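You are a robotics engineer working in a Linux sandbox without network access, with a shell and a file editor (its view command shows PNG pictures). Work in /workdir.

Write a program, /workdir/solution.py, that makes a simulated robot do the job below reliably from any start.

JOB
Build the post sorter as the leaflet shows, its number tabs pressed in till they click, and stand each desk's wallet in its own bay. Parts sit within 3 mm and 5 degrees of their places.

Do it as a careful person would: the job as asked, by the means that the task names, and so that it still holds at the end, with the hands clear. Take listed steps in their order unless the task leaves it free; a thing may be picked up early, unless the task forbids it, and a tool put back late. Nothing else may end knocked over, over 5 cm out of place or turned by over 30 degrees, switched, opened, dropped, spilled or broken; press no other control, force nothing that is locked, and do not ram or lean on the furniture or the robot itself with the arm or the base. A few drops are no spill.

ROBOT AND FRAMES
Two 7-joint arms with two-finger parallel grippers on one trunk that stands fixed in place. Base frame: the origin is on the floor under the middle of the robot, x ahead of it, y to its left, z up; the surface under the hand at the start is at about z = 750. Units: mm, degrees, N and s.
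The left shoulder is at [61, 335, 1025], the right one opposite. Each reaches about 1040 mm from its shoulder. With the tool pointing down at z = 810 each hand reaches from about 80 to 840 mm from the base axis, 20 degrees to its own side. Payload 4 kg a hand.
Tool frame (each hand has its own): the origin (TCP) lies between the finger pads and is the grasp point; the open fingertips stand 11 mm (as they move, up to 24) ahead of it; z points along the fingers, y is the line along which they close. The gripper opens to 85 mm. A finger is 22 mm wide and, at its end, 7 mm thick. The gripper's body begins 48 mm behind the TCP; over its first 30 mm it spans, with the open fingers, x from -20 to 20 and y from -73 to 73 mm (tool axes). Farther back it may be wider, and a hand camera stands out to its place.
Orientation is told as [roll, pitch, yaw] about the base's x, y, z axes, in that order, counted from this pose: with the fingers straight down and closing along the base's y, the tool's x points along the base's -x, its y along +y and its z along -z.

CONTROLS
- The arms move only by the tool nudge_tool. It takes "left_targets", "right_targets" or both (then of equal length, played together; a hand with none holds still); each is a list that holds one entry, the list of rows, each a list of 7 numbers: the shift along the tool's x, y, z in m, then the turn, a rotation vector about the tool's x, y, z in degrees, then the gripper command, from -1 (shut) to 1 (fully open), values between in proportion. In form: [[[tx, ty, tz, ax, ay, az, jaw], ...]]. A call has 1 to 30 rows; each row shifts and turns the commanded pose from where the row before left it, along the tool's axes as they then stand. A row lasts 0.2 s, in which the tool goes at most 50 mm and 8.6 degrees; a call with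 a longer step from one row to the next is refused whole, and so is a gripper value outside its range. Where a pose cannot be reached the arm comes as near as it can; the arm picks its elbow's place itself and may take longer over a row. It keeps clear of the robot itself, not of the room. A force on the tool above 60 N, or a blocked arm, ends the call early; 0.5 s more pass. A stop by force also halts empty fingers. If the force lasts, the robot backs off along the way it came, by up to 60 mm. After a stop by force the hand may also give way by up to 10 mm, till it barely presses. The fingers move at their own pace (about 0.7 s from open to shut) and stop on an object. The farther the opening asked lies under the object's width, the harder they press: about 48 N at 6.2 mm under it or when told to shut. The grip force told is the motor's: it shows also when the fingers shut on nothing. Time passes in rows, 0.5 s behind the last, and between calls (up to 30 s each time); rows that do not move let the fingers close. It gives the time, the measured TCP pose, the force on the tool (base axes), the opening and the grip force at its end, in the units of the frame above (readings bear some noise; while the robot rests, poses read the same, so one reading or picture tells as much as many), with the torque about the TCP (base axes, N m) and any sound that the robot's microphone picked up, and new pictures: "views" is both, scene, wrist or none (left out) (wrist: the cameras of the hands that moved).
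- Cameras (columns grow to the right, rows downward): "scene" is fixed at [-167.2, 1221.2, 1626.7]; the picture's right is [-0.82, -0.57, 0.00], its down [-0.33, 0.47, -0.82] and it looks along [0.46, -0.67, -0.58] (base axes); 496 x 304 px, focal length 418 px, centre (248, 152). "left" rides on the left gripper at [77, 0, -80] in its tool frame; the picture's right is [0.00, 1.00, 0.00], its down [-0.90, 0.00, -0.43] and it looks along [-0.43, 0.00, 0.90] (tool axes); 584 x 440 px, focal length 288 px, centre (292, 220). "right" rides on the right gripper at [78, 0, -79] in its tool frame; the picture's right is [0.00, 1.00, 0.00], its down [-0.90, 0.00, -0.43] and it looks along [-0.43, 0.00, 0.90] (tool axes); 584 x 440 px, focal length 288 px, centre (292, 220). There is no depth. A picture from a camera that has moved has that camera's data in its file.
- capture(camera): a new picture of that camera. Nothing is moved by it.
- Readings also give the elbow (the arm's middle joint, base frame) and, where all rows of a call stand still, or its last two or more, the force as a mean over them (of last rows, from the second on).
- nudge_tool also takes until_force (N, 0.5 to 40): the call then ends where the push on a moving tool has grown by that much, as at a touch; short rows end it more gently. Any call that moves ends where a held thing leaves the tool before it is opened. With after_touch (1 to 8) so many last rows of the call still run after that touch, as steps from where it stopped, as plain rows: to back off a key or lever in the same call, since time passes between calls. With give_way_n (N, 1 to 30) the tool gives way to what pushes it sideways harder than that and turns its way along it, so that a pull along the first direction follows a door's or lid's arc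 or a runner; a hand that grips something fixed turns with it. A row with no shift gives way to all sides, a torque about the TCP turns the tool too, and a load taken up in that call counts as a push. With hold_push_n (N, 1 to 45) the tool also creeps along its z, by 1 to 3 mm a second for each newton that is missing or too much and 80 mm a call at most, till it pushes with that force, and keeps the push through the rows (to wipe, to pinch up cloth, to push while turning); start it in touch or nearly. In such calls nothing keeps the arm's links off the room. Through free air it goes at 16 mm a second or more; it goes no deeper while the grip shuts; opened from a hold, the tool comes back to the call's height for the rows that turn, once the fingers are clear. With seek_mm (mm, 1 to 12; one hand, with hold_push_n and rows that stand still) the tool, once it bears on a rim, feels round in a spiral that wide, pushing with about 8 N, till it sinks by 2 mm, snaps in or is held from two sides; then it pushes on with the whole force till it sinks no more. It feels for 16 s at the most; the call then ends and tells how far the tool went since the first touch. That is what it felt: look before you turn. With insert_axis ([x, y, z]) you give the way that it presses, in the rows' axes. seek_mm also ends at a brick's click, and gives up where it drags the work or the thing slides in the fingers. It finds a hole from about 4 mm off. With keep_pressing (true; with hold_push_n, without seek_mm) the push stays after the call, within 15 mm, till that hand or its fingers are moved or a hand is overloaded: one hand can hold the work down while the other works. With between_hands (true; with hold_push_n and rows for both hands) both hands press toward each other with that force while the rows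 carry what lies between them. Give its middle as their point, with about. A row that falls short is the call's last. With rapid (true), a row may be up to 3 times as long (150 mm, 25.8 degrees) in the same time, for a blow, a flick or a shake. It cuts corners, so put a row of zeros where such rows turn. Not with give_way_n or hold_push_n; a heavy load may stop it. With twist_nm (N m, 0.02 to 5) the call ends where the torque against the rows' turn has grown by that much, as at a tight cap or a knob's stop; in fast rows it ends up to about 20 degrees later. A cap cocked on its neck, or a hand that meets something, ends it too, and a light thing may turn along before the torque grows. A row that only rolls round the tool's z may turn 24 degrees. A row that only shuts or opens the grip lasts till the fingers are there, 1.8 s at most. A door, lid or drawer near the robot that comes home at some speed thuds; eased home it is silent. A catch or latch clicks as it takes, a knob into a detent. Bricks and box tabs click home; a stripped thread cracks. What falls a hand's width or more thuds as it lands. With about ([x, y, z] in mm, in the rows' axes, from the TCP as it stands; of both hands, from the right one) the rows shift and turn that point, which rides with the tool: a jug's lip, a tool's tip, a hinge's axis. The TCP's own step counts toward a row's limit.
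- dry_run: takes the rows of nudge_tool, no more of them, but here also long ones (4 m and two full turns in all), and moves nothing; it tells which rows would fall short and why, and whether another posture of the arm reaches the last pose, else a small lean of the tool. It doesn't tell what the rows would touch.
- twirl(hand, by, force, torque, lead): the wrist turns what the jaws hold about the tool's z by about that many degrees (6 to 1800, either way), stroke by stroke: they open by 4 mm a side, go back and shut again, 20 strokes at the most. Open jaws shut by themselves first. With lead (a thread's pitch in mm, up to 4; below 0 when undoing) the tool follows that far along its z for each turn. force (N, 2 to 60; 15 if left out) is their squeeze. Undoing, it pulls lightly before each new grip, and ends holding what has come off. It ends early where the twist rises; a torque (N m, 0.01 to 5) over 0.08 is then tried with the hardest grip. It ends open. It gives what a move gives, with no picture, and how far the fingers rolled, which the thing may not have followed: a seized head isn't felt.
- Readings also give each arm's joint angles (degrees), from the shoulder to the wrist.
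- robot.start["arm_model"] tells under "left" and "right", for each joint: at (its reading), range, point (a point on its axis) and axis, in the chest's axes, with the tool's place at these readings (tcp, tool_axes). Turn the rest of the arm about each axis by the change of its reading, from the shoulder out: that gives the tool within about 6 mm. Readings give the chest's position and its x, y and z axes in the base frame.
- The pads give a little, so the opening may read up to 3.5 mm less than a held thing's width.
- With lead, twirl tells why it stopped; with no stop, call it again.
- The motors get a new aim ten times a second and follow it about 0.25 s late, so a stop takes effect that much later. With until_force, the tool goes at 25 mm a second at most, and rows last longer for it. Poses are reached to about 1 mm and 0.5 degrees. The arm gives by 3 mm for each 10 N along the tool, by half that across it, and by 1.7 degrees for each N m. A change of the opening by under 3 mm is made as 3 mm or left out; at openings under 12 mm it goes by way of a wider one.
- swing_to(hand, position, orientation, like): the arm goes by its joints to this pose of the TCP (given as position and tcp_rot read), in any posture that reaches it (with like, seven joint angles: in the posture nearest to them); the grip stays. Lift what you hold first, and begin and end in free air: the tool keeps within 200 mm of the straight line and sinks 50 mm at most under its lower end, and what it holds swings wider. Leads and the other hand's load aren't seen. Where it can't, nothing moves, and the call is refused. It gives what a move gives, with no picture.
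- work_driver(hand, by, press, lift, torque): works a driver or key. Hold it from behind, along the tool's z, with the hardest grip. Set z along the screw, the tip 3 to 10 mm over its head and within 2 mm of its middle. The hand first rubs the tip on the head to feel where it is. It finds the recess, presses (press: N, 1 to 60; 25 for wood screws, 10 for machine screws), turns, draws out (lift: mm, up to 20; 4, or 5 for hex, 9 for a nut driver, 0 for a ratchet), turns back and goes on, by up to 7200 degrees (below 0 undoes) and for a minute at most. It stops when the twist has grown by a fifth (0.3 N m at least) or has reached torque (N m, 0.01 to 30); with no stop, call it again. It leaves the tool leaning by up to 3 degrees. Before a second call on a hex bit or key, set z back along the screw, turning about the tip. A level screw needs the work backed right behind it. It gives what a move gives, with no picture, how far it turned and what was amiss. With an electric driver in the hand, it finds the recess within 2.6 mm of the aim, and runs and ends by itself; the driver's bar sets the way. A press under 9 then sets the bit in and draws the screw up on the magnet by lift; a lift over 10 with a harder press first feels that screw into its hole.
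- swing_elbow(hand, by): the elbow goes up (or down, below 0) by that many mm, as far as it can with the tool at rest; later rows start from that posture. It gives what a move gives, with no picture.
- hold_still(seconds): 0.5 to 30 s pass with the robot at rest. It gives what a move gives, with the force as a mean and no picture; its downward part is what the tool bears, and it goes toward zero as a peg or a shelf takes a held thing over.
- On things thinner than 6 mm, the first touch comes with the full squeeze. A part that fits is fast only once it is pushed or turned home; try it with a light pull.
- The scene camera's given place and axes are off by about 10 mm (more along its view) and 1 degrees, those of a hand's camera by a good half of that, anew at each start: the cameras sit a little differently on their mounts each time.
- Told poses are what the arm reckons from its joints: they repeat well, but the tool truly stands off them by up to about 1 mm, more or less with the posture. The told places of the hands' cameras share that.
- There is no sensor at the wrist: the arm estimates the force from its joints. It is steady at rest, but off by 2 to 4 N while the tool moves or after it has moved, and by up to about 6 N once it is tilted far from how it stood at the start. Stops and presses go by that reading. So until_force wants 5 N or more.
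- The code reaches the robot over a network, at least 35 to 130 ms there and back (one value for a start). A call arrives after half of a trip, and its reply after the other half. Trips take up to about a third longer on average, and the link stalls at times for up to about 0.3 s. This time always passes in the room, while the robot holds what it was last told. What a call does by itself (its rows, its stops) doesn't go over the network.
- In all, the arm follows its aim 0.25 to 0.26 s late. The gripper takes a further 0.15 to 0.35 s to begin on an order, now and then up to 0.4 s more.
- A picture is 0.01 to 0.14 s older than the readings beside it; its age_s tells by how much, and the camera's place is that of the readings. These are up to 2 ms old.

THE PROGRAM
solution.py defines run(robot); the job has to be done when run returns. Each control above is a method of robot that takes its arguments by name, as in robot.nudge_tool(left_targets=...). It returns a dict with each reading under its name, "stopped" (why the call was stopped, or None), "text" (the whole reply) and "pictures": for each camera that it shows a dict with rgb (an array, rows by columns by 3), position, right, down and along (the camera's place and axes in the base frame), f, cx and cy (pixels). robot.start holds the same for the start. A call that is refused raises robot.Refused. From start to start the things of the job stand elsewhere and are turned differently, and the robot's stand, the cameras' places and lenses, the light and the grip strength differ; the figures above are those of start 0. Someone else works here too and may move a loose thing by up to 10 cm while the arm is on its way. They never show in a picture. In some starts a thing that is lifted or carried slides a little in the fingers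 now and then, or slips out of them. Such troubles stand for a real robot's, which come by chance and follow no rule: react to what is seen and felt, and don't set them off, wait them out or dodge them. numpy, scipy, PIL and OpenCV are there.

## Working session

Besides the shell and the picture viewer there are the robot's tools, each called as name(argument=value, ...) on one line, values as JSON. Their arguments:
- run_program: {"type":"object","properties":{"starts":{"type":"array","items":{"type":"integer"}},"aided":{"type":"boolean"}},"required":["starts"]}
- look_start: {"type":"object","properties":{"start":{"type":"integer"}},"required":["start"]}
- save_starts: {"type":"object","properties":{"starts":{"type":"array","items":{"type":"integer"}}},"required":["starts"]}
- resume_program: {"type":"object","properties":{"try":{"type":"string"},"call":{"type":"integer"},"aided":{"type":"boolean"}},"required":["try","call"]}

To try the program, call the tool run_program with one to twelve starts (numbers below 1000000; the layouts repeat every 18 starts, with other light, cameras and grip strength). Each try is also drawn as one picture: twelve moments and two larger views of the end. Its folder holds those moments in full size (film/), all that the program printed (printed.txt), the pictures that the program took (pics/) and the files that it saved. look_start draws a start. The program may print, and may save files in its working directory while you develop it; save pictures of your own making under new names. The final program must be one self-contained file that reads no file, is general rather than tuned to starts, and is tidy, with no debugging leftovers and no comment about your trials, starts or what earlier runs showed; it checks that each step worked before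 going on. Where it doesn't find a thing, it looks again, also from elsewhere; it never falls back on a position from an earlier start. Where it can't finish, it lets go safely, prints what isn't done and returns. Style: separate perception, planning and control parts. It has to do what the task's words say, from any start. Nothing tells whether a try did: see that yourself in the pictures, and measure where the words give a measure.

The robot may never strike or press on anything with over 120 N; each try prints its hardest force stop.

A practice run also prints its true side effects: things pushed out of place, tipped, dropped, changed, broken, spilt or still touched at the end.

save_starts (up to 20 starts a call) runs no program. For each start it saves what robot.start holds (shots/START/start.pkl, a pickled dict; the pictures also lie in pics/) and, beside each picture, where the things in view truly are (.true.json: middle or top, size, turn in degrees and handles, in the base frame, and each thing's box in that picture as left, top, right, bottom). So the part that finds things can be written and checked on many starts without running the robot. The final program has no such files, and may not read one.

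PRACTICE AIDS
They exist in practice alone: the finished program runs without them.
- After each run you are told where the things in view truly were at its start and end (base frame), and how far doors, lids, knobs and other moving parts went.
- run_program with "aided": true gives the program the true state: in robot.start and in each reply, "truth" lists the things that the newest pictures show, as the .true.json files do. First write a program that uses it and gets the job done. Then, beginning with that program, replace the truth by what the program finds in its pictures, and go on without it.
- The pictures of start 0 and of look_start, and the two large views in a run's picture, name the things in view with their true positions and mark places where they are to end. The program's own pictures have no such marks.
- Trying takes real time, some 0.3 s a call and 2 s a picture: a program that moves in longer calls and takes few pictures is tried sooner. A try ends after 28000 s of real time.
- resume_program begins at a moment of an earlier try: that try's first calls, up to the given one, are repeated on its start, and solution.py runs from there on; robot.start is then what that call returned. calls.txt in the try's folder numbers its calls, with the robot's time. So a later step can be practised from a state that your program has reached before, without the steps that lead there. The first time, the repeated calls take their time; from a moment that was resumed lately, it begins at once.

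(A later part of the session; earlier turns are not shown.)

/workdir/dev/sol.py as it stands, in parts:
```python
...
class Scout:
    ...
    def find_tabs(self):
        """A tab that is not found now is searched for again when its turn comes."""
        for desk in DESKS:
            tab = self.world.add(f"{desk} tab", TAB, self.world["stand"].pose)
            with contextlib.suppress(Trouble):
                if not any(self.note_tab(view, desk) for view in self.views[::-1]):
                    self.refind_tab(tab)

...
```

run_program(starts=[36,37,38,39,40,41,42,43,44,45,46,47])

```text
start 36: the program ran to its end; ended at 1238 s after 702 calls; force stops 0; side effects: none; picture: runs/026_start36/film.png
truly, at the start (base frame, mm): sorter base middle [463.0, 272.0, 766.0], turned -96.0 degrees; bay divider middle [543.0, 659.0, 809.0], turned -109.0 degrees; end wall middle [532.0, 628.0, 809.0], turned -109.0 degrees; bay divider middle [521.0, 597.0, 809.0], turned -109.0 degrees; bay divider middle [510.0, 566.0, 809.0], turned -109.0 degrees; end wall middle [500.0, 534.0, 809.0], turned -109.0 degrees; bay divider middle [489.0, 503.0, 809.0], turned -109.0 degrees; bay divider middle [478.0, 472.0, 809.0], turned -109.0 degrees; comb rail middle [305.0, 543.0, 763.0], turned -91.0 degrees; red post wallet middle [518.0, -39.0, 811.0], turned -93.0 degrees; orange post wallet middle [514.0, -115.0, 811.0], turned -93.0 degrees; yellow post wallet middle [525.0, 75.0, 811.0], turned -93.0 degrees; green post wallet middle [516.0, -77.0, 811.0], turned -93.0 degrees; blue post wallet middle [522.0, 37.0, 811.0], turned -93.0 degrees; purple post wallet middle [520.0, -1.0, 811.0], turned -93.0 degrees; red number tab middle [435.0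, -204.0, 757.0], turned -156.0 degrees
truly, at the end (base frame, mm): sorter base middle [463.0, 272.0, 766.0], turned -96.0 degrees; bay divider middle [493.0, 353.0, 811.0], turned -96.0 degrees; end wall middle [497.0, 395.0, 811.0], turned -96.0 degrees; bay divider middle [488.0, 311.0, 811.0], turned -96.0 degrees; bay divider middle [484.0, 270.0, 811.0], turned -96.0 degrees; end wall middle [471.0, 144.0, 811.0], turned -96.0 degrees; bay divider middle [475.0, 186.0, 811.0], turned -96.0 degrees; bay divider middle [480.0, 228.0, 811.0], turned -96.0 degrees; comb rail middle [566.0, 261.0, 862.0], turned -96.0 degrees; red post wallet middle [480.0, 375.0, 827.0], turned -96.0 degrees; orange post wallet middle [475.0, 334.0, 827.0], turned -96.0 degrees; yellow post wallet middle [472.0, 292.0, 827.0], turned -96.0 degrees; green post wallet middle [468.0, 251.0, 827.0], turned -96.0 degrees; blue post wallet middle [464.0, 209.0, 827.0], turned -96.0 degrees; purple post wallet middle [460.0, 167.0, 827.0], turned -96.0 degrees; red number tab middle [367.0, 387.0, 777.0], turned -96.0 degrees
rail: the rail is not where it was
orange tab: the orange tab slipped out of the fingers
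The sorter is built and filled.
real 1875 calls 702 {'swing_to': 40, 'nudge_tool': 1613, 'capture': 67}

start 37: the program ran to its end; ended at 1167 s after 690 calls; force stops 0; side effects: none; picture: runs/026_start37/film.png
truly, at the start (base frame, mm): sorter base middle [590.0, 360.0, 766.0], turned -86.0 degrees; bay divider middle [590.0, 787.0, 809.0], turned -111.0 degrees; end wall middle [578.0, 756.0, 809.0], turned -111.0 degrees; bay divider middle [566.0, 726.0, 809.0], turned -111.0 degrees; bay divider middle [554.0, 695.0, 809.0], turned -111.0 degrees; end wall middle [542.0, 664.0, 809.0], turned -111.0 degrees; bay divider middle [530.0, 634.0, 809.0], turned -111.0 degrees; bay divider middle [518.0, 603.0, 809.0], turned -111.0 degrees; comb rail middle [351.0, 635.0, 763.0], turned -97.0 degrees; red post wallet middle [611.0, 56.0, 811.0], turned -88.0 degrees; orange post wallet middle [613.0, -20.0, 811.0], turned -88.0 degrees; yellow post wallet middle [608.0, 170.0, 811.0], turned -88.0 degrees; green post wallet middle [612.0, 18.0, 811.0], turned -88.0 degrees; blue post wallet middle [609.0, 132.0, 811.0], turned -88.0 degrees; purple post wallet middle [610.0, 94.0, 811.0], turned -88.0 degrees; red number tab middle [381.0, 16.0, 757.0], turned -95.0 degrees
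truly, at the end (base frame, mm): sorter base middle [591.0, 360.0, 766.0], turned -86.0 degrees; bay divider middle [605.0, 445.0, 811.0], turned -86.0 degrees; end wall middle [602.0, 487.0, 811.0], turned -86.0 degrees; bay divider middle [611.0, 362.0, 811.0], turned -86.0 degrees; bay divider middle [614.0, 320.0, 811.0], turned -86.0 degrees; end wall middle [621.0, 236.0, 811.0], turned -86.0 degrees; bay divider middle [608.0, 403.0, 811.0], turned -86.0 degrees; bay divider middle [618.0, 278.0, 811.0], turned -86.0 degrees; comb rail middle [694.0, 368.0, 862.0], turned -86.0 degrees; red post wallet middle [589.0, 464.0, 827.0], turned -86.0 degrees; orange post wallet middle [593.0, 422.0, 827.0], turned -86.0 degrees; yellow post wallet middle [597.0, 381.0, 827.0], turned -86.0 degrees; green post wallet middle [600.0, 339.0, 827.0], turned -86.0 degrees; blue post wallet middle [602.0, 297.0, 827.0], turned -86.0 degrees; purple post wallet middle [606.0, 255.0, 827.0], turned -86.0 degrees; red number tab middle [475.0, 457.0, 777.0], turned -86.0 degrees
purple tab: the purple tab is not where it was
The sorter is built and filled.
real 1794 calls 690 {'swing_to': 46, 'nudge_tool': 1511, 'capture': 57}

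start 38: the program ran to its end; ended at 2400 s after 1361 calls; force stops 0; side effects: none; picture: runs/026_start38/film.png
truly, at the start (base frame, mm): sorter base middle [415.0, 464.0, 766.0], turned -87.0 degrees; bay divider middle [383.0, 908.0, 809.0], turned -85.0 degrees; end wall middle [385.0, 875.0, 809.0], turned -85.0 degrees; bay divider middle [388.0, 842.0, 809.0], turned -85.0 degrees; bay divider middle [391.0, 809.0, 809.0], turned -85.0 degrees; end wall middle [393.0, 776.0, 809.0], turned -85.0 degrees; bay divider middle [396.0, 743.0, 809.0], turned -85.0 degrees; bay divider middle [399.0, 710.0, 809.0], turned -85.0 degrees; comb rail middle [224.0, 741.0, 763.0], turned 94.0 degrees; red post wallet middle [519.0, 150.0, 811.0], turned -79.0 degrees; orange post wallet middle [534.0, 76.0, 811.0], turned -79.0 degrees; yellow post wallet middle [497.0, 262.0, 811.0], turned -79.0 degrees; green post wallet middle [526.0, 113.0, 811.0], turned -79.0 degrees; blue post wallet middle [504.0, 225.0, 811.0], turned -79.0 degrees; purple post wallet middle [512.0, 188.0, 811.0], turned -79.0 degrees; red number tab middle [493.0, -2.0, 757.0], turned -146.0 degrees
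truly, at the end (base frame, mm): sorter base middle [415.0, 464.0, 766.0], turned -87.0 degrees; bay divider middle [432.0, 548.0, 811.0], turned -87.0 degrees; end wall middle [430.0, 590.0, 811.0], turned -87.0 degrees; bay divider middle [434.0, 507.0, 811.0], turned -87.0 degrees; bay divider middle [436.0, 465.0, 811.0], turned -87.0 degrees; end wall middle [442.0, 339.0, 811.0], turned -87.0 degrees; bay divider middle [438.0, 423.0, 811.0], turned -87.0 degrees; bay divider middle [440.0, 381.0, 811.0], turned -87.0 degrees; comb rail middle [519.0, 469.0, 862.0], turned 93.0 degrees; red post wallet middle [417.0, 568.0, 827.0], turned -87.0 degrees; orange post wallet middle [419.0, 526.0, 827.0], turned -87.0 degrees; yellow post wallet middle [420.0, 484.0, 827.0], turned -87.0 degrees; green post wallet middle [424.0, 443.0, 827.0], turned -87.0 degrees; blue post wallet middle [426.0, 401.0, 827.0], turned -87.0 degrees; purple post wallet middle [427.0, 358.0, 827.0], turned -87.0 degrees; red number tab middle [296.0, 176.0, 778.0], turned -111.0 degrees
solution.py:2093: RuntimeWarning: invalid value encountered in arccos
  trace(Hand, 'take', lambda r, b, s, th, g: f'{th.name} {s.side} tilt {np.degrees(np.arccos(-s.pose[2,2])):.0f} w {s.width:.1f}/{g.width:.1f} cost {g.cost:.0f} off {dstep(g.tool, s.hold)} t={s.reading["time"]:.0f}')
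red tab: the red tab cannot be stood up
red tab: the red tab cannot be stood up
red tab: the red tab cannot be stood up
red tab: the red tab cannot be stood up
red tab: the red tab cannot be stood up
329, in play
    stopped = self._call("nudge_tool", **{f"{self.side}_targets": [self._rows(part)]}, **options)
  File "solution.py", line 1310, in _call
    self.reading = getattr(self.robot, control)(**arguments)
                   ~~~~~~~~~~~~~~~~~~~~~~~~~~~~^^^^^^^^^^^^^
  File "solution.py", line 2066, in g
    if r.get('time', 0) > Counting.limit: raise RuntimeError('dev time limit')
                                          ^^^^^^^^^^^^^^^^^^^^^^^^^^^^^^^^^^^^
RuntimeError: dev time limit

real 3438 calls 1361 {'nudge_tool': 2866, 'swing_to': 110, 'capture': 110}

start 39: the program ran to its end; ended at 173 s after 95 calls; force stops 0; side effects: none; picture: runs/026_start39/film.png
truly, at the start (base frame, mm): sorter base middle [531.0, 320.0, 766.0], turned -84.0 degrees; bay divider middle [529.0, 761.0, 809.0], turned -67.0 degrees; end wall middle [542.0, 730.0, 809.0], turned -67.0 degrees; bay divider middle [555.0, 700.0, 809.0], turned -67.0 degrees; bay divider middle [568.0, 670.0, 809.0], turned -67.0 degrees; end wall middle [581.0, 639.0, 809.0], turned -67.0 degrees; bay divider middle [594.0, 609.0, 809.0], turned -67.0 degrees; bay divider middle [607.0, 579.0, 809.0], turned -67.0 degrees; comb rail middle [393.0, 644.0, 763.0], turned 91.0 degrees; red post wallet middle [622.0, 22.0, 811.0], turned -91.0 degrees; orange post wallet middle [620.0, -54.0, 811.0], turned -91.0 degrees; yellow post wallet middle [624.0, 136.0, 811.0], turned -91.0 degrees; green post wallet middle [621.0, -16.0, 811.0], turned -91.0 degrees; blue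 post wallet middle [623.0, 98.0, 811.0], turned -91.0 degrees; purple post wallet middle [622.0, 60.0, 811.0], turned -91.0 degrees; red number tab middle [328.0, 167.0, 757.0], turned 128.0 degrees
truly, at the end (base frame, mm): sorter base middle [531.0, 320.0, 766.0], turned -84.0 degrees; bay divider middle [529.0, 761.0, 809.0], turned -67.0 degrees; end wall middle [542.0, 730.0, 809.0], turned -67.0 degrees; bay divider middle [555.0, 700.0, 809.0], turned -67.0 degrees; bay divider middle [568.0, 670.0, 809.0], turned -67.0 degrees; end wall middle [581.0, 639.0, 809.0], turned -67.0 degrees; bay divider middle [594.0, 609.0, 809.0], turned -67.0 degrees; bay divider middle [607.0, 579.0, 809.0], turned -67.0 degrees; comb rail middle [393.0, 644.0, 763.0], turned 91.0 degrees; red post wallet middle [622.0, 22.0, 811.0], turned -91.0 degrees; orange post wallet middle [620.0, -54.0, 811.0], turned -91.0 degrees; yellow post wallet middle [624.0, 136.0, 811.0], turned -91.0 degrees; green post wallet middle [621.0, -16.0, 811.0], turned -91.0 degrees; blue post wallet middle [623.0, 98.0, 811.0], turned -91.0 degrees; purple post wallet middle [622.0, 60.0, 811.0], turned -91.0 degrees; red number tab middle [328.0, 167.0, 757.0], turned 128.0 degrees
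Looking again, as the right camera does not show the base clearly.
ain
    job = Job(robot); job.scout.survey(); checkpoint(job, 'survey')
                      ~~~~~~~~~~~~~~~~^^
  File "solution.py", line 1620, in survey
    step()
    ~~~~^^
  File "solution.py", line 1613, in <lambda>
    lambda: self.calibrate(self.right, [])):
            ~~~~~~~~~~~~~~^^^^^^^^^^^^^^^^
  File "solution.py", line 1662, in calibrate
    raise Trouble(f"the {arm.side} camera does not show the base clearly")
<run_path>.Trouble: the right camera does not show the base clearly

real 269 calls 95 {'swing_to': 21, 'nudge_tool': 133, 'capture': 17}

start 40: the program ran to its end; ended at 1069 s after 646 calls; force stops 0; side effects: none; picture: runs/026_start40/film.png
truly, at the start (base frame, mm): sorter base middle [629.0, 326.0, 766.0], turned 2.0 degrees; bay divider middle [602.0, 695.0, 809.0], turned -92.0 degrees; end wall middle [602.0, 662.0, 809.0], turned -92.0 degrees; bay divider middle [601.0, 629.0, 809.0], turned -92.0 degrees; bay divider middle [600.0, 596.0, 809.0], turned -92.0 degrees; end wall middle [599.0, 563.0, 809.0], turned -92.0 degrees; bay divider middle [598.0, 530.0, 809.0], turned -92.0 degrees; bay divider middle [597.0, 497.0, 809.0], turned -92.0 degrees; comb rail middle [406.0, 594.0, 763.0], turned -90.0 degrees; red post wallet middle [707.0, -43.0, 811.0], turned -92.0 degrees; orange post wallet middle [705.0, -119.0, 811.0], turned -92.0 degrees; yellow post wallet middle [712.0, 70.0, 811.0], turned -92.0 degrees; green post wallet middle [706.0, -81.0, 811.0], turned -92.0 degrees; blue post wallet middle [710.0, 32.0, 811.0], turned -92.0 degrees; purple post wallet middle [709.0, -6.0, 811.0], turned -92.0 degrees;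 red number tab middle [510.0, -101.0, 757.0], turned -166.0 degrees
truly, at the end (base frame, mm): sorter base middle [629.0, 325.0, 766.0], turned 2.0 degrees; bay divider middle [544.0, 344.0, 811.0], turned 2.0 degrees; end wall middle [502.0, 342.0, 811.0], turned 2.0 degrees; bay divider middle [670.0, 348.0, 811.0], turned 2.0 degrees; bay divider middle [586.0, 345.0, 811.0], turned 2.0 degrees; end wall middle [754.0, 350.0, 811.0], turned 2.0 degrees; bay divider middle [628.0, 346.0, 811.0], turned 2.0 degrees; bay divider middle [712.0, 349.0, 811.0], turned 2.0 degrees; comb rail middle [626.0, 429.0, 862.0], turned -178.0 degrees; red post wallet middle [523.0, 329.0, 827.0], turned 2.0 degrees; orange post wallet middle [565.0, 331.0, 827.0], turned 2.0 degrees; yellow post wallet middle [609.0, 331.0, 827.0], turned -178.0 degrees; green post wallet middle [651.0, 332.0, 827.0], turned -178.0 degrees; blue post wallet middle [692.0, 333.0, 827.0], turned -178.0 degrees; purple post wallet middle [733.0, 337.0, 827.0], turned 2.0 degrees; red number tab middle [527.0, 214.0, 777.0], turned 2.0 degrees
The sorter is built and filled.
real 1731 calls 646 {'nudge_tool': 1520, 'swing_to': 19, 'capture': 54}

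start 41: the program ran to its end; ended at 1019 s after 616 calls; force stops 0; side effects: none; picture: runs/026_start41/film.png
truly, at the start (base frame, mm): sorter base middle [481.0, 229.0, 766.0], turned -95.0 degrees; bay divider middle [561.0, 635.0, 809.0], turned -84.0 degrees; end wall middle [564.0, 602.0, 809.0], turned -84.0 degrees; bay divider middle [568.0, 569.0, 809.0], turned -84.0 degrees; bay divider middle [571.0, 536.0, 809.0], turned -84.0 degrees; end wall middle [575.0, 503.0, 809.0], turned -84.0 degrees; bay divider middle [578.0, 470.0, 809.0], turned -84.0 degrees; bay divider middle [581.0, 438.0, 809.0], turned -84.0 degrees; comb rail middle [392.0, 570.0, 763.0], turned -82.0 degrees; red post wallet middle [565.0, -133.0, 811.0], turned -111.0 degrees; orange post wallet middle [538.0, -204.0, 811.0], turned -111.0 degrees; yellow post wallet middle [605.0, -26.0, 811.0], turned -111.0 degrees; green post wallet middle [551.0, -168.0, 811.0], turned -111.0 degrees; blue post wallet middle [592.0, -62.0, 811.0], turned -111.0 degrees; purple post wallet middle [578.0, -97.0, 811.0], turned -111.0 degrees; red number tab middle [274.0, -48.0, 757.0], turned -61.0 degrees
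truly, at the end (base frame, mm): sorter base middle [481.0, 229.0, 766.0], turned -95.0 degrees; bay divider middle [495.0, 143.0, 811.0], turned -95.0 degrees; end wall middle [491.0, 101.0, 811.0], turned -95.0 degrees; bay divider middle [498.0, 185.0, 811.0], turned -95.0 degrees; bay divider middle [502.0, 227.0, 811.0], turned -95.0 degrees; end wall middle [512.0, 353.0, 811.0], turned -95.0 degrees; bay divider middle [509.0, 311.0, 811.0], turned -95.0 degrees; bay divider middle [505.0, 269.0, 811.0], turned -95.0 degrees; comb rail middle [584.0, 221.0, 862.0], turned -95.0 degrees; red post wallet middle [496.0, 333.0, 827.0], turned -95.0 degrees; orange post wallet middle [493.0, 291.0, 827.0], turned -95.0 degrees; yellow post wallet middle [489.0, 249.0, 827.0], turned -95.0 degrees; green post wallet middle [486.0, 207.0, 827.0], turned -95.0 degrees; blue post wallet middle [483.0, 166.0, 827.0], turned -95.0 degrees; purple post wallet middle [478.0, 124.0, 827.0], turned -95.0 degrees; red number tab middle [382.0, 342.0, 777.0], turned -95.0 degrees
The sorter is built and filled.
real 1511 calls 616 {'swing_to': 19, 'nudge_tool': 1294, 'capture': 52}

start 42: the program ran to its end; ended at 1344 s after 740 calls; force stops 0; side effects: none; picture: runs/026_start42/film.png
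truly, at the start (base frame, mm): sorter base middle [456.0, 283.0, 766.0], turned -79.0 degrees; bay divider middle [462.0, 734.0, 809.0], turned -91.0 degrees; end wall middle [461.0, 701.0, 809.0], turned -91.0 degrees; bay divider middle [460.0, 668.0, 809.0], turned -91.0 degrees; bay divider middle [459.0, 635.0, 809.0], turned -91.0 degrees; end wall middle [459.0, 602.0, 809.0], turned -91.0 degrees; bay divider middle [458.0, 569.0, 809.0], turned -91.0 degrees; bay divider middle [457.0, 536.0, 809.0], turned -91.0 degrees; comb rail middle [283.0, 623.0, 763.0], turned -99.0 degrees; red post wallet middle [507.0, -29.0, 811.0], turned -88.0 degrees; orange post wallet middle [510.0, -105.0, 811.0], turned -88.0 degrees; yellow post wallet middle [502.0, 85.0, 811.0], turned -88.0 degrees; green post wallet middle [508.0, -67.0, 811.0], turned -88.0 degrees; blue post wallet middle [504.0, 47.0, 811.0], turned -88.0 degrees; purple post wallet middle [505.0, 9.0, 811.0], turned -88.0 degrees; red number tab middle [281.0, 145.0, 757.0], turned -132.0 degrees
truly, at the end (base frame, mm): sorter base middle [457.0, 283.0, 766.0], turned -79.0 degrees; bay divider middle [460.0, 369.0, 811.0], turned -79.0 degrees; end wall middle [452.0, 410.0, 811.0], turned -79.0 degrees; bay divider middle [469.0, 328.0, 811.0], turned -79.0 degrees; bay divider middle [485.0, 245.0, 811.0], turned -79.0 degrees; end wall middle [502.0, 163.0, 811.0], turned -79.0 degrees; bay divider middle [477.0, 287.0, 811.0], turned -79.0 degrees; bay divider middle [493.0, 204.0, 811.0], turned -79.0 degrees; comb rail middle [558.0, 303.0, 862.0], turned -78.0 degrees; red post wallet middle [443.0, 386.0, 827.0], turned -79.0 degrees; orange post wallet middle [450.0, 345.0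, 827.0], turned -79.0 degrees; yellow post wallet middle [457.0, 304.0, 827.0], turned -79.0 degrees; green post wallet middle [466.0, 263.0, 827.0], turned -79.0 degrees; blue post wallet middle [474.0, 222.0, 827.0], turned -79.0 degrees; purple post wallet middle [483.0, 181.0, 827.0], turned -79.0 degrees; red number tab middle [330.0, 364.0, 777.0], turned -79.0 degrees
green tab: the green tab is not where it was
blue tab: the blue tab cannot be stood up
The sorter is built and filled.
real 2005 calls 740 {'nudge_tool': 1668, 'swing_to': 57, 'capture': 67}

start 43: the program ran to its end; ended at 1172 s after 683 calls; force stops 0; side effects: none; picture: runs/026_start43/film.png
truly, at the start (base frame, mm): sorter base middle [465.0, 349.0, 766.0], turned 9.0 degrees; bay divider middle [506.0, 755.0, 809.0], turned -68.0 degrees; end wall middle [518.0, 724.0, 809.0], turned -68.0 degrees; bay divider middle [530.0, 694.0, 809.0], turned -68.0 degrees; bay divider middle [543.0, 663.0, 809.0], turned -68.0 degrees; end wall middle [555.0, 632.0, 809.0], turned -68.0 degrees; bay divider middle [567.0, 602.0, 809.0], turned -68.0 degrees; bay divider middle [580.0, 571.0, 809.0], turned -68.0 degrees; comb rail middle [359.0, 660.0, 763.0], turned -94.0 degrees; red post wallet middle [675.0, 32.0, 811.0], turned -90.0 degrees; orange post wallet middle [675.0, -44.0, 811.0], turned -90.0 degrees; yellow post wallet middle [674.0, 146.0, 811.0], turned -90.0 degrees; green post wallet middle [675.0, -6.0, 811.0], turned -90.0 degrees; blue post wallet middle [674.0, 108.0, 811.0], turned -90.0 degrees; purple post wallet middle [674.0, 70.0, 811.0], turned -90.0 degrees; red number tab middle [404.0, -110.0, 757.0], turned -148.0 degrees
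truly, at the end (base frame, mm): sorter base middle [465.0, 349.0, 766.0], turned 9.0 degrees; bay divider middle [378.0, 357.0, 811.0], turned 9.0 degrees; end wall middle [337.0, 350.0, 811.0], turned 9.0 degrees; bay divider middle [420.0, 363.0, 811.0], turned 9.0 degrees; bay divider middle [461.0, 370.0, 811.0], turned 9.0 degrees; end wall middle [586.0, 389.0, 811.0], turned 9.0 degrees; bay divider middle [545.0, 382.0, 811.0], turned 9.0 degrees; bay divider middle [503.0, 376.0, 811.0], turned 9.0 degrees; comb rail middle [333.0, 660.0, 756.0], turned -100.0 degrees; red post wallet middle [361.0, 340.0, 827.0], turned -171.0 degrees; orange post wallet middle [402.0, 348.0, 827.0], turned 9.0 degrees; yellow post wallet middle [443.0, 354.0, 827.0], turned -171.0 degrees; green post wallet middle [485.0, 360.0, 827.0], turned 9.0 degrees; blue post wallet middle [526.0, 366.0, 827.0], turned -171.0 degrees; purple post wallet middle [567.0, 372.0, 827.0], turned -171.0 degrees; red number tab middle [377.0, 226.0, 777.0], turned -171.0 degrees
divider 2: the divider 2 slipped out of the fingers
rail: the rail slipped out of the fingers
rail: the rail is no longer found
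rail: the rail is no longer found
rail: the rail is no longer found
rail: the rail is no longer found
rail: the rail is no longer found
rail: the rail is no longer found
rail: the rail is no longer found
rail: the rail is no longer found
blue wallet: the blue wallet slipped out of the fingers
blue wallet: the blue wallet slipped out of the fingers
Not in place: rail.
real 1660 calls 683 {'swing_to': 47, 'nudge_tool': 1399, 'capture': 67}

start 44: the program ran to its end; ended at 1048 s after 628 calls; force stops 0; side effects: none; picture: runs/026_start44/film.png
truly, at the start (base frame, mm): sorter base middle [471.0, 239.0, 766.0], turned -90.0 degrees; bay divider middle [517.0, 649.0, 809.0], turned -94.0 degrees; end wall middle [514.0, 616.0, 809.0], turned -94.0 degrees; bay divider middle [511.0, 583.0, 809.0], turned -94.0 degrees; bay divider middle [509.0, 550.0, 809.0], turned -94.0 degrees; end wall middle [506.0, 518.0, 809.0], turned -94.0 degrees; bay divider middle [504.0, 485.0, 809.0], turned -94.0 degrees; bay divider middle [501.0, 452.0, 809.0], turned -94.0 degrees; comb rail middle [350.0, 541.0, 763.0], turned -81.0 degrees; red post wallet middle [567.0, -84.0, 811.0], turned -76.0 degrees; orange post wallet middle [585.0, -158.0, 811.0], turned -76.0 degrees; yellow post wallet middle [539.0, 26.0, 811.0], turned -76.0 degrees; green post wallet middle [576.0, -121.0, 811.0], turned -76.0 degrees; blue post wallet middle [548.0, -11.0, 811.0], turned -76.0 degrees; purple post wallet middle [557.0, -48.0, 811.0], turned -76.0 degrees; red number tab middle [307.0, 154.0, 757.0], turned 161.0 degrees
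truly, at the end (base frame, mm): sorter base middle [471.0, 239.0, 766.0], turned -90.0 degrees; bay divider middle [493.0, 323.0, 811.0], turned -90.0 degrees; end wall middle [493.0, 365.0, 811.0], turned -90.0 degrees; bay divider middle [492.0, 281.0, 811.0], turned -90.0 degrees; bay divider middle [492.0, 239.0, 811.0], turned -90.0 degrees; end wall middle [491.0, 113.0, 811.0], turned -90.0 degrees; bay divider middle [492.0, 197.0, 811.0], turned -90.0 degrees; bay divider middle [491.0, 155.0, 811.0], turned -90.0 degrees; comb rail middle [574.0, 238.0, 862.0], turned -91.0 degrees; red post wallet middle [479.0, 344.0, 827.0], turned -90.0 degrees; orange post wallet middle [480.0, 302.0, 827.0], turned -90.0 degrees; yellow post wallet middle [479.0, 260.0, 827.0], turned -91.0 degrees; green post wallet middle [478.0, 219.0, 827.0], turned -91.0 degrees; blue post wallet middle [478.0, 176.0, 827.0], turned -90.0 degrees; purple post wallet middle [477.0, 134.0, 827.0], turned -90.0 degrees; red number tab middle [364.0, 345.0, 777.0], turned 90.0 degrees
green tab: the green tab slipped out of the fingers
The sorter is built and filled.
real 1535 calls 628 {'swing_to': 38, 'nudge_tool': 1298, 'capture': 57}

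start 45: the program ran to its end; ended at 1506 s after 818 calls; force stops 0; side effects: none; picture: runs/026_start45/film.png
truly, at the start (base frame, mm): sorter base middle [562.0, 339.0, 766.0], turned -171.0 degrees; bay divider middle [501.0, 740.0, 809.0], turned -62.0 degrees; end wall middle [516.0, 711.0, 809.0], turned -62.0 degrees; bay divider middle [532.0, 682.0, 809.0], turned -62.0 degrees; bay divider middle [547.0, 653.0, 809.0], turned -62.0 degrees; end wall middle [563.0, 624.0, 809.0], turned -62.0 degrees; bay divider middle [578.0, 594.0, 809.0], turned -62.0 degrees; bay divider middle [593.0, 565.0, 809.0], turned -62.0 degrees; comb rail middle [331.0, 618.0, 763.0], turned 105.0 degrees; red post wallet middle [642.0, 55.0, 811.0], turned -86.0 degrees; orange post wallet middle [647.0, -21.0, 811.0], turned -86.0 degrees; yellow post wallet middle [633.0, 169.0, 811.0], turned -86.0 degrees; green post wallet middle [644.0, 17.0, 811.0], turned -86.0 degrees; blue post wallet middle [636.0, 131.0, 811.0], turned -86.0 degrees; purple post wallet middle [639.0, 93.0, 811.0], turned -86.0 degrees; red number tab middle [718.0, -95.0, 757.0], turned 132.0 degrees
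truly, at the end (base frame, mm): sorter base middle [562.0, 339.0, 766.0], turned -171.0 degrees; bay divider middle [648.0, 332.0, 811.0], turned -171.0 degrees; end wall middle [690.0, 339.0, 811.0], turned -171.0 degrees; bay divider middle [607.0, 325.0, 811.0], turned -171.0 degrees; bay divider middle [565.0, 319.0, 811.0], turned -171.0 degrees; end wall middle [441.0, 299.0, 811.0], turned -171.0 degrees; bay divider middle [524.0, 313.0, 811.0], turned -171.0 degrees; bay divider middle [483.0, 306.0, 811.0], turned -171.0 degrees; comb rail middle [579.0, 238.0, 862.0], turned -171.0 degrees; red post wallet middle [667.0, 350.0, 827.0], turned -171.0 degrees; orange post wallet middle [626.0, 343.0, 827.0], turned -171.0 degrees; yellow post wallet middle [584.0, 336.0, 827.0], turned -171.0 degrees; green post wallet middle [543.0, 330.0, 827.0], turned -171.0 degrees; blue post wallet middle [501.0, 324.0, 827.0], turned -171.0 degrees; purple post wallet middle [460.0, 317.0, 827.0], turned -171.0 degrees; red number tab middle [649.0, 462.0, 777.0], turned -171.0 degrees
red tab: there is no way to take the red tab
red tab: there is no way to take the red tab
red tab: there is no way to take the red tab
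yellow tab: the yellow tab is not where it was
red tab: the red tab cannot be stood up
blue wallet: the blue wallet is not seen in its place
The sorter is built and filled.
real 2289 calls 818 {'swing_to': 80, 'nudge_tool': 1925, 'capture': 81}

start 46: the program ran to its end; ended at 1025 s after 611 calls; force stops 0; side effects: none; picture: runs/026_start46/film.png
truly, at the start (base frame, mm): sorter base middle [443.0, 341.0, 766.0], turned -81.0 degrees; bay divider middle [456.0, 750.0, 809.0], turned -75.0 degrees; end wall middle [465.0, 718.0, 809.0], turned -75.0 degrees; bay divider middle [473.0, 686.0, 809.0], turned -75.0 degrees; bay divider middle [482.0, 654.0, 809.0], turned -75.0 degrees; end wall middle [490.0, 622.0, 809.0], turned -75.0 degrees; bay divider middle [499.0, 590.0, 809.0], turned -75.0 degrees; bay divider middle [507.0, 558.0, 809.0], turned -75.0 degrees; comb rail middle [299.0, 628.0, 763.0], turned -98.0 degrees; red post wallet middle [583.0, 38.0, 811.0], turned -73.0 degrees; orange post wallet middle [605.0, -35.0, 811.0], turned -73.0 degrees; yellow post wallet middle [550.0, 147.0, 811.0], turned -73.0 degrees; green post wallet middle [594.0, 1.0, 811.0], turned -73.0 degrees; blue post wallet middle [561.0, 110.0, 811.0], turned -73.0 degrees; purple post wallet middle [572.0, 74.0, 811.0], turned -73.0 degrees; red number tab middle [604.0, -132.0, 757.0], turned 109.0 degrees
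truly, at the end (base frame, mm): sorter base middle [443.0, 342.0, 766.0], turned -81.0 degrees; bay divider middle [451.0, 428.0, 811.0], turned -81.0 degrees; end wall middle [444.0, 469.0, 811.0], turned -81.0 degrees; bay divider middle [457.0, 386.0, 811.0], turned -81.0 degrees; bay divider middle [463.0, 345.0, 811.0], turned -81.0 degrees; end wall middle [482.0, 220.0, 811.0], turned -81.0 degrees; bay divider middle [469.0, 303.0, 811.0], turned -81.0 degrees; bay divider middle [476.0, 262.0, 811.0], turned -81.0 degrees; comb rail middle [544.0, 357.0, 862.0], turned -81.0 degrees; red post wallet middle [434.0, 446.0, 827.0], turned -81.0 degrees; orange post wallet middle [439.0, 405.0, 827.0], turned -82.0 degrees; yellow post wallet middle [447.0, 364.0, 827.0], turned -81.0 degrees; green post wallet middle [451.0, 321.0, 827.0], turned -81.0 degrees; blue post wallet middle [459.0, 281.0, 827.0], turned -81.0 degrees; purple post wallet middle [465.0, 239.0, 827.0], turned -81.0 degrees; red number tab middle [320.0, 429.0, 777.0], turned 99.0 degrees
The sorter is built and filled.
real 1529 calls 611 {'swing_to': 25, 'nudge_tool': 1295, 'capture': 55}

start 47: the program ran to its end; ended at 1199 s after 686 calls; force stops 0; side effects: none; picture: runs/026_start47/film.png
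truly, at the start (base frame, mm): sorter base middle [442.0, 249.0, 766.0], turned -96.0 degrees; bay divider middle [511.0, 666.0, 809.0], turned -112.0 degrees; end wall middle [498.0, 636.0, 809.0], turned -112.0 degrees; bay divider middle [486.0, 605.0, 809.0], turned -112.0 degrees; bay divider middle [474.0, 574.0, 809.0], turned -112.0 degrees; end wall middle [461.0, 544.0, 809.0], turned -112.0 degrees; bay divider middle [449.0, 513.0, 809.0], turned -112.0 degrees; bay divider middle [437.0, 483.0, 809.0], turned -112.0 degrees; comb rail middle [247.0, 567.0, 763.0], turned 79.0 degrees; red post wallet middle [544.0, -86.0, 811.0], turned -66.0 degrees; orange post wallet middle [574.0, -155.0, 811.0], turned -66.0 degrees; yellow post wallet middle [497.0, 18.0, 811.0], turned -66.0 degrees; green post wallet middle [559.0, -121.0, 811.0], turned -66.0 degrees; blue post wallet middle [513.0, -16.0, 811.0], turned -66.0 degrees; purple post wallet middle [528.0, -51.0, 811.0], turned -66.0 degrees; red number tab middle [232.0, -70.0, 757.0], turned 38.0 degrees
truly, at the end (base frame, mm): sorter base middle [442.0, 248.0, 766.0], turned -96.0 degrees; end wall middle [475.0, 372.0, 811.0], turned -96.0 degrees; bay divider middle [467.0, 288.0, 811.0], turned -96.0 degrees; bay divider middle [463.0, 247.0, 811.0], turned -96.0 degrees; end wall middle [451.0, 121.0, 811.0], turned -96.0 degrees; bay divider middle [459.0, 205.0, 811.0], turned -96.0 degrees; bay divider middle [455.0, 163.0, 811.0], turned -96.0 degrees; comb rail middle [545.0, 238.0, 862.0], turned 85.0 degrees; red post wallet middle [458.0, 352.0, 827.0], turned -95.0 degrees; orange post wallet middle [455.0, 311.0, 827.0], turned -96.0 degrees; yellow post wallet middle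 [451.0, 269.0, 827.0], turned -96.0 degrees; green post wallet middle [447.0, 227.0, 827.0], turned -96.0 degrees; blue post wallet middle [444.0, 186.0, 827.0], turned -95.0 degrees; purple post wallet middle [439.0, 144.0, 827.0], turned -96.0 degrees; red number tab middle [345.0, 363.0, 777.0], turned -95.0 degrees; orange number tab middle [341.0, 322.0, 777.0], turned 84.0 degrees
divider 3: the divider 3 is not where it was
orange tab: the orange tab is not where it was
green tab: the green tab slipped out of the fingers
blue tab: the blue tab is not where it was
The sorter is built and filled.
real 1789 calls 686 {'swing_to': 41, 'nudge_tool': 1522, 'capture': 67}
```

```bash
cd /workdir
for s in 38 42 45; do grep "red tab\|blue tab\|study" runs/026_start$s/trace.txt | grep -v "confirm.*True" | sed 's/ off .*t=/ t=/; s/refind_tab/rf/' | cut -c1-110 | head -32; echo; done
```

```text
  225 confirm red tab False [0.0, 0.0, 0.0, 0.0, 0.0, 0.0] sup 0.23
red tab: the red tab is not where it was
  244 study 3 views score 0.85
  244 rf red tab at [490.5, 1.9, 757.0] up [0. 1. 0.]
  250 confirm red tab False [0.0, 0.0, 0.0, 0.0, 0.0, 0.0] sup 0.18
red tab: the red tab is not where it was
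  269 study 3 views score 0.84
  269 rf red tab at [490.5, 1.9, 757.0] up [0. 1. 0.]
  275 confirm red tab False [0.0, 0.0, 0.0, 0.0, 0.0, 0.0] sup 0.28
red tab: the red tab is not where it was
  312 study 3 views score 0.83
  390 study 3 views score 0.85
  408 study 3 views score 0.85
  521 take blue tab left tilt 55 w 34.0/34.0 cost 0 t=987
  536 take blue tab left tilt 0 w 13.9/14.0 cost 0 t=1019
  628 study 3 views score 0.84
  628 rf red tab at [490.4, 1.9, 757.0] up [0. 1. 0.]
  634 confirm red tab False [0.0, 0.0, 0.0, 0.0, 0.0, 0.0] sup 0.04
red tab: the red tab is not where it was
  652 study 3 views score 0.83
  652 rf red tab at [490.5, 2.0, 757.0] up [0. 1. 0.]
  661 confirm red tab False [0.0, 0.0, 0.0, 0.0, 0.0, 0.0] sup 0.11
red tab: the red tab is not where it was
  678 study 3 views score 0.84
  678 rf red tab at [490.4, 2.0, 757.0] up [0. 1. 0.]
  687 confirm red tab False [0.0, 0.0, 0.0, 0.0, 0.0, 0.0] sup 0.33
red tab: the red tab is not where it was
  708 study 3 views score 0.83
  708 rf red tab at [490.6, 2.0, 757.0] up [0. 1. 0.]
  714 confirm red tab False [0.0, 0.0, 0.0, 0.0, 0.0, 0.0] sup 0.07
red tab: the red tab is not where it was
  731 study 3 views score 0.85

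  227 take red tab left tilt 12 w 34.1/34.0 cost 0 t=385
  244 take red tab left tilt 45 w 34.1/34.0 cost 0 t=410
  258 take red tab left tilt 0 w 14.0/14.0 cost 0 t=440
  447 drag blue tab [119.8, 6.7] right
  464 study 3 views score 0.89
  464 rf blue tab at [552.1, -180.5, 757.0] up [0. 1. 0.]
  474 drag blue tab [95.9, 5.4] right
  478 rf blue tab at [578.5, -178.5, 757.0] up [0. 1. 0.]
  488 drag blue tab [59.9, 3.4] right
  504 study 3 views score 0.89
  504 rf blue tab at [612.3, -179.8, 757.0] up [0. 1. 0.]
  512 take blue tab right tilt 12 w 34.1/34.0 cost 0 t=928
  528 take blue tab left tilt 45 w 34.1/34.0 cost 0 t=963
  541 take blue tab left tilt 0 w 14.0/14.0 cost 0 t=990
blue tab: the blue tab cannot be stood up
  554 rf blue tab at [362.3, 199.8, 780.0] up [0. 0. 1.]

red tab: there is no way to take the red tab
  226 study 2 views score 0.88
  226 rf red tab at [722.7, -91.4, 757.0] up [0. 1. 0.]
red tab: there is no way to take the red tab
  242 study 2 views score 0.89
  242 rf red tab at [722.7, -91.3, 757.0] up [0. 1. 0.]
red tab: there is no way to take the red tab
  325 study 3 views score 0.83
  428 take blue tab left tilt 0 w 30.8/31.0 cost 4 t=788
  444 take blue tab left tilt 35 w 34.0/34.0 cost 0 t=812
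  457 take blue tab left tilt 0 w 14.1/14.0 cost 0 t=838
  556 study 2 views score 0.88
  556 rf red tab at [722.8, -91.4, 757.0] up [0. 1. 0.]
  565 drag red tab [-226.9, -22.3] right
  599 study 2 views score 0.86
  599 rf red tab at [658.1, -93.4, 757.0] up [0. 1. 0.]
  607 drag red tab [-167.2, -16.4] right
  625 study 3 views score 0.86
  625 rf red tab at [612.7, -91.2, 757.0] up [0. 1. 0.]
  635 drag red tab [-107.5, -10.6] right
  639 rf red tab at [568.5, -93.5, 757.0] up [0. 1. 0.]
  649 take red tab left tilt 45 w 40.9/41.2 cost 12 t=1211
  661 take red tab left tilt 35 w 34.0/34.0 cost 0 t=1234
  674 take red tab left tilt 0 w 14.1/14.0 cost 0 t=1257
red tab: the red tab cannot be stood up
  687 rf red tab at [648.9, 463.6, 780.0] up [0. 0. 1.]
```

```bash
cd /workdir/dev && python3 r.py 026_start38 3 1 "red tab" 225 250 275; grep "red tab\|study" ../runs/026_start38/trace.txt | sed 's/ off .*t=/ t=/; s/refind_tab/rf/' | cut -c1-110 | sed -n '42,75p'
```

```text
  897 confirm red tab True [0.0, 0.3, 0.0, 0.0, 0.0, -0.7] sup 0.80
  899 take red tab left tilt 35 w 34.0/34.0 cost 0 t=1752
  909 confirm red tab True [0.2, 0.6, 0.0, 0.0, 0.0, 0.8] sup 0.78
  911 take red tab left tilt 12 w 34.0/34.0 cost 0 t=1768
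  921 confirm red tab True [0.5, 0.2, 0.0, 0.0, 0.0, -0.5] sup 0.74
  923 take red tab left tilt 12 w 34.0/34.0 cost 0 t=1783
  934 confirm red tab True [0.5, -0.1, 0.0, 0.0, 0.0, 0.4] sup 0.72
  936 take red tab left tilt 12 w 34.0/34.0 cost 0 t=1799
  947 confirm red tab True [0.2, -0.7, 0.0, 0.0, 0.0, 0.4] sup 0.72
  949 take red tab left tilt 12 w 34.0/34.0 cost 0 t=1814
red tab: the red tab cannot be stood up
  960 rf red tab at [296.4, 175.0, 783.5] up [0. 0. 1.]
  964 confirm red tab True [0.1, 0.2, 0.0, 0.0, 0.0, 0.2] sup 0.80
  966 take red tab left tilt 12 w 34.0/34.0 cost 0 t=1837
  977 confirm red tab True [0.0, -0.1, 0.0, 0.0, 0.0, -0.1] sup 0.77
  979 take red tab left tilt 12 w 34.0/34.0 cost 0 t=1853
  990 confirm red tab True [-0.3, -0.9, 0.0, 0.0, 0.0, 0.2] sup 0.69
  992 take red tab left tilt 12 w 34.0/34.0 cost 0 t=1874
  1002 confirm red tab True [-0.6, -0.4, 0.0, 0.0, 0.0, -0.0] sup 0.66
  1004 take red tab left tilt 12 w 34.0/34.0 cost 0 t=1891
  1014 confirm red tab True [-0.0, -0.7, 0.0, 0.0, 0.0, -0.3] sup 0.71
  1016 take red tab left tilt 12 w 34.0/34.0 cost 0 t=1906
  1026 confirm red tab True [-0.5, 0.3, 0.0, 0.0, 0.0, -1.5] sup 0.66
  1028 take red tab left tilt 12 w 34.0/34.0 cost 0 t=1921
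red tab: the red tab cannot be stood up
  1039 rf red tab at [297.3, 175.1, 783.5] up [0. 0. 1.]
  1042 confirm red tab True [0.4, -0.0, 0.0, 0.0, 0.0, 0.8] sup 0.74
  1044 take red tab left tilt 12 w 34.0/34.0 cost 0 t=1950
  1054 confirm red tab True [-0.2, -0.2, 0.0, 0.0, 0.0, -0.1] sup 0.70
  1056 take red tab left tilt 12 w 34.0/34.0 cost 0 t=1971
  1067 confirm red tab True [0.2, -0.3, 0.0, 0.0, 0.0, -0.3] sup 0.79
  1069 take red tab left tilt 12 w 34.0/34.0 cost 0 t=1987
  1080 confirm red tab True [0.2, -0.5, 0.0, 0.0, 0.0, 0.1] sup 0.65
  1082 take red tab left tilt 12 w 34.0/34.0 cost 0 t=2004
```

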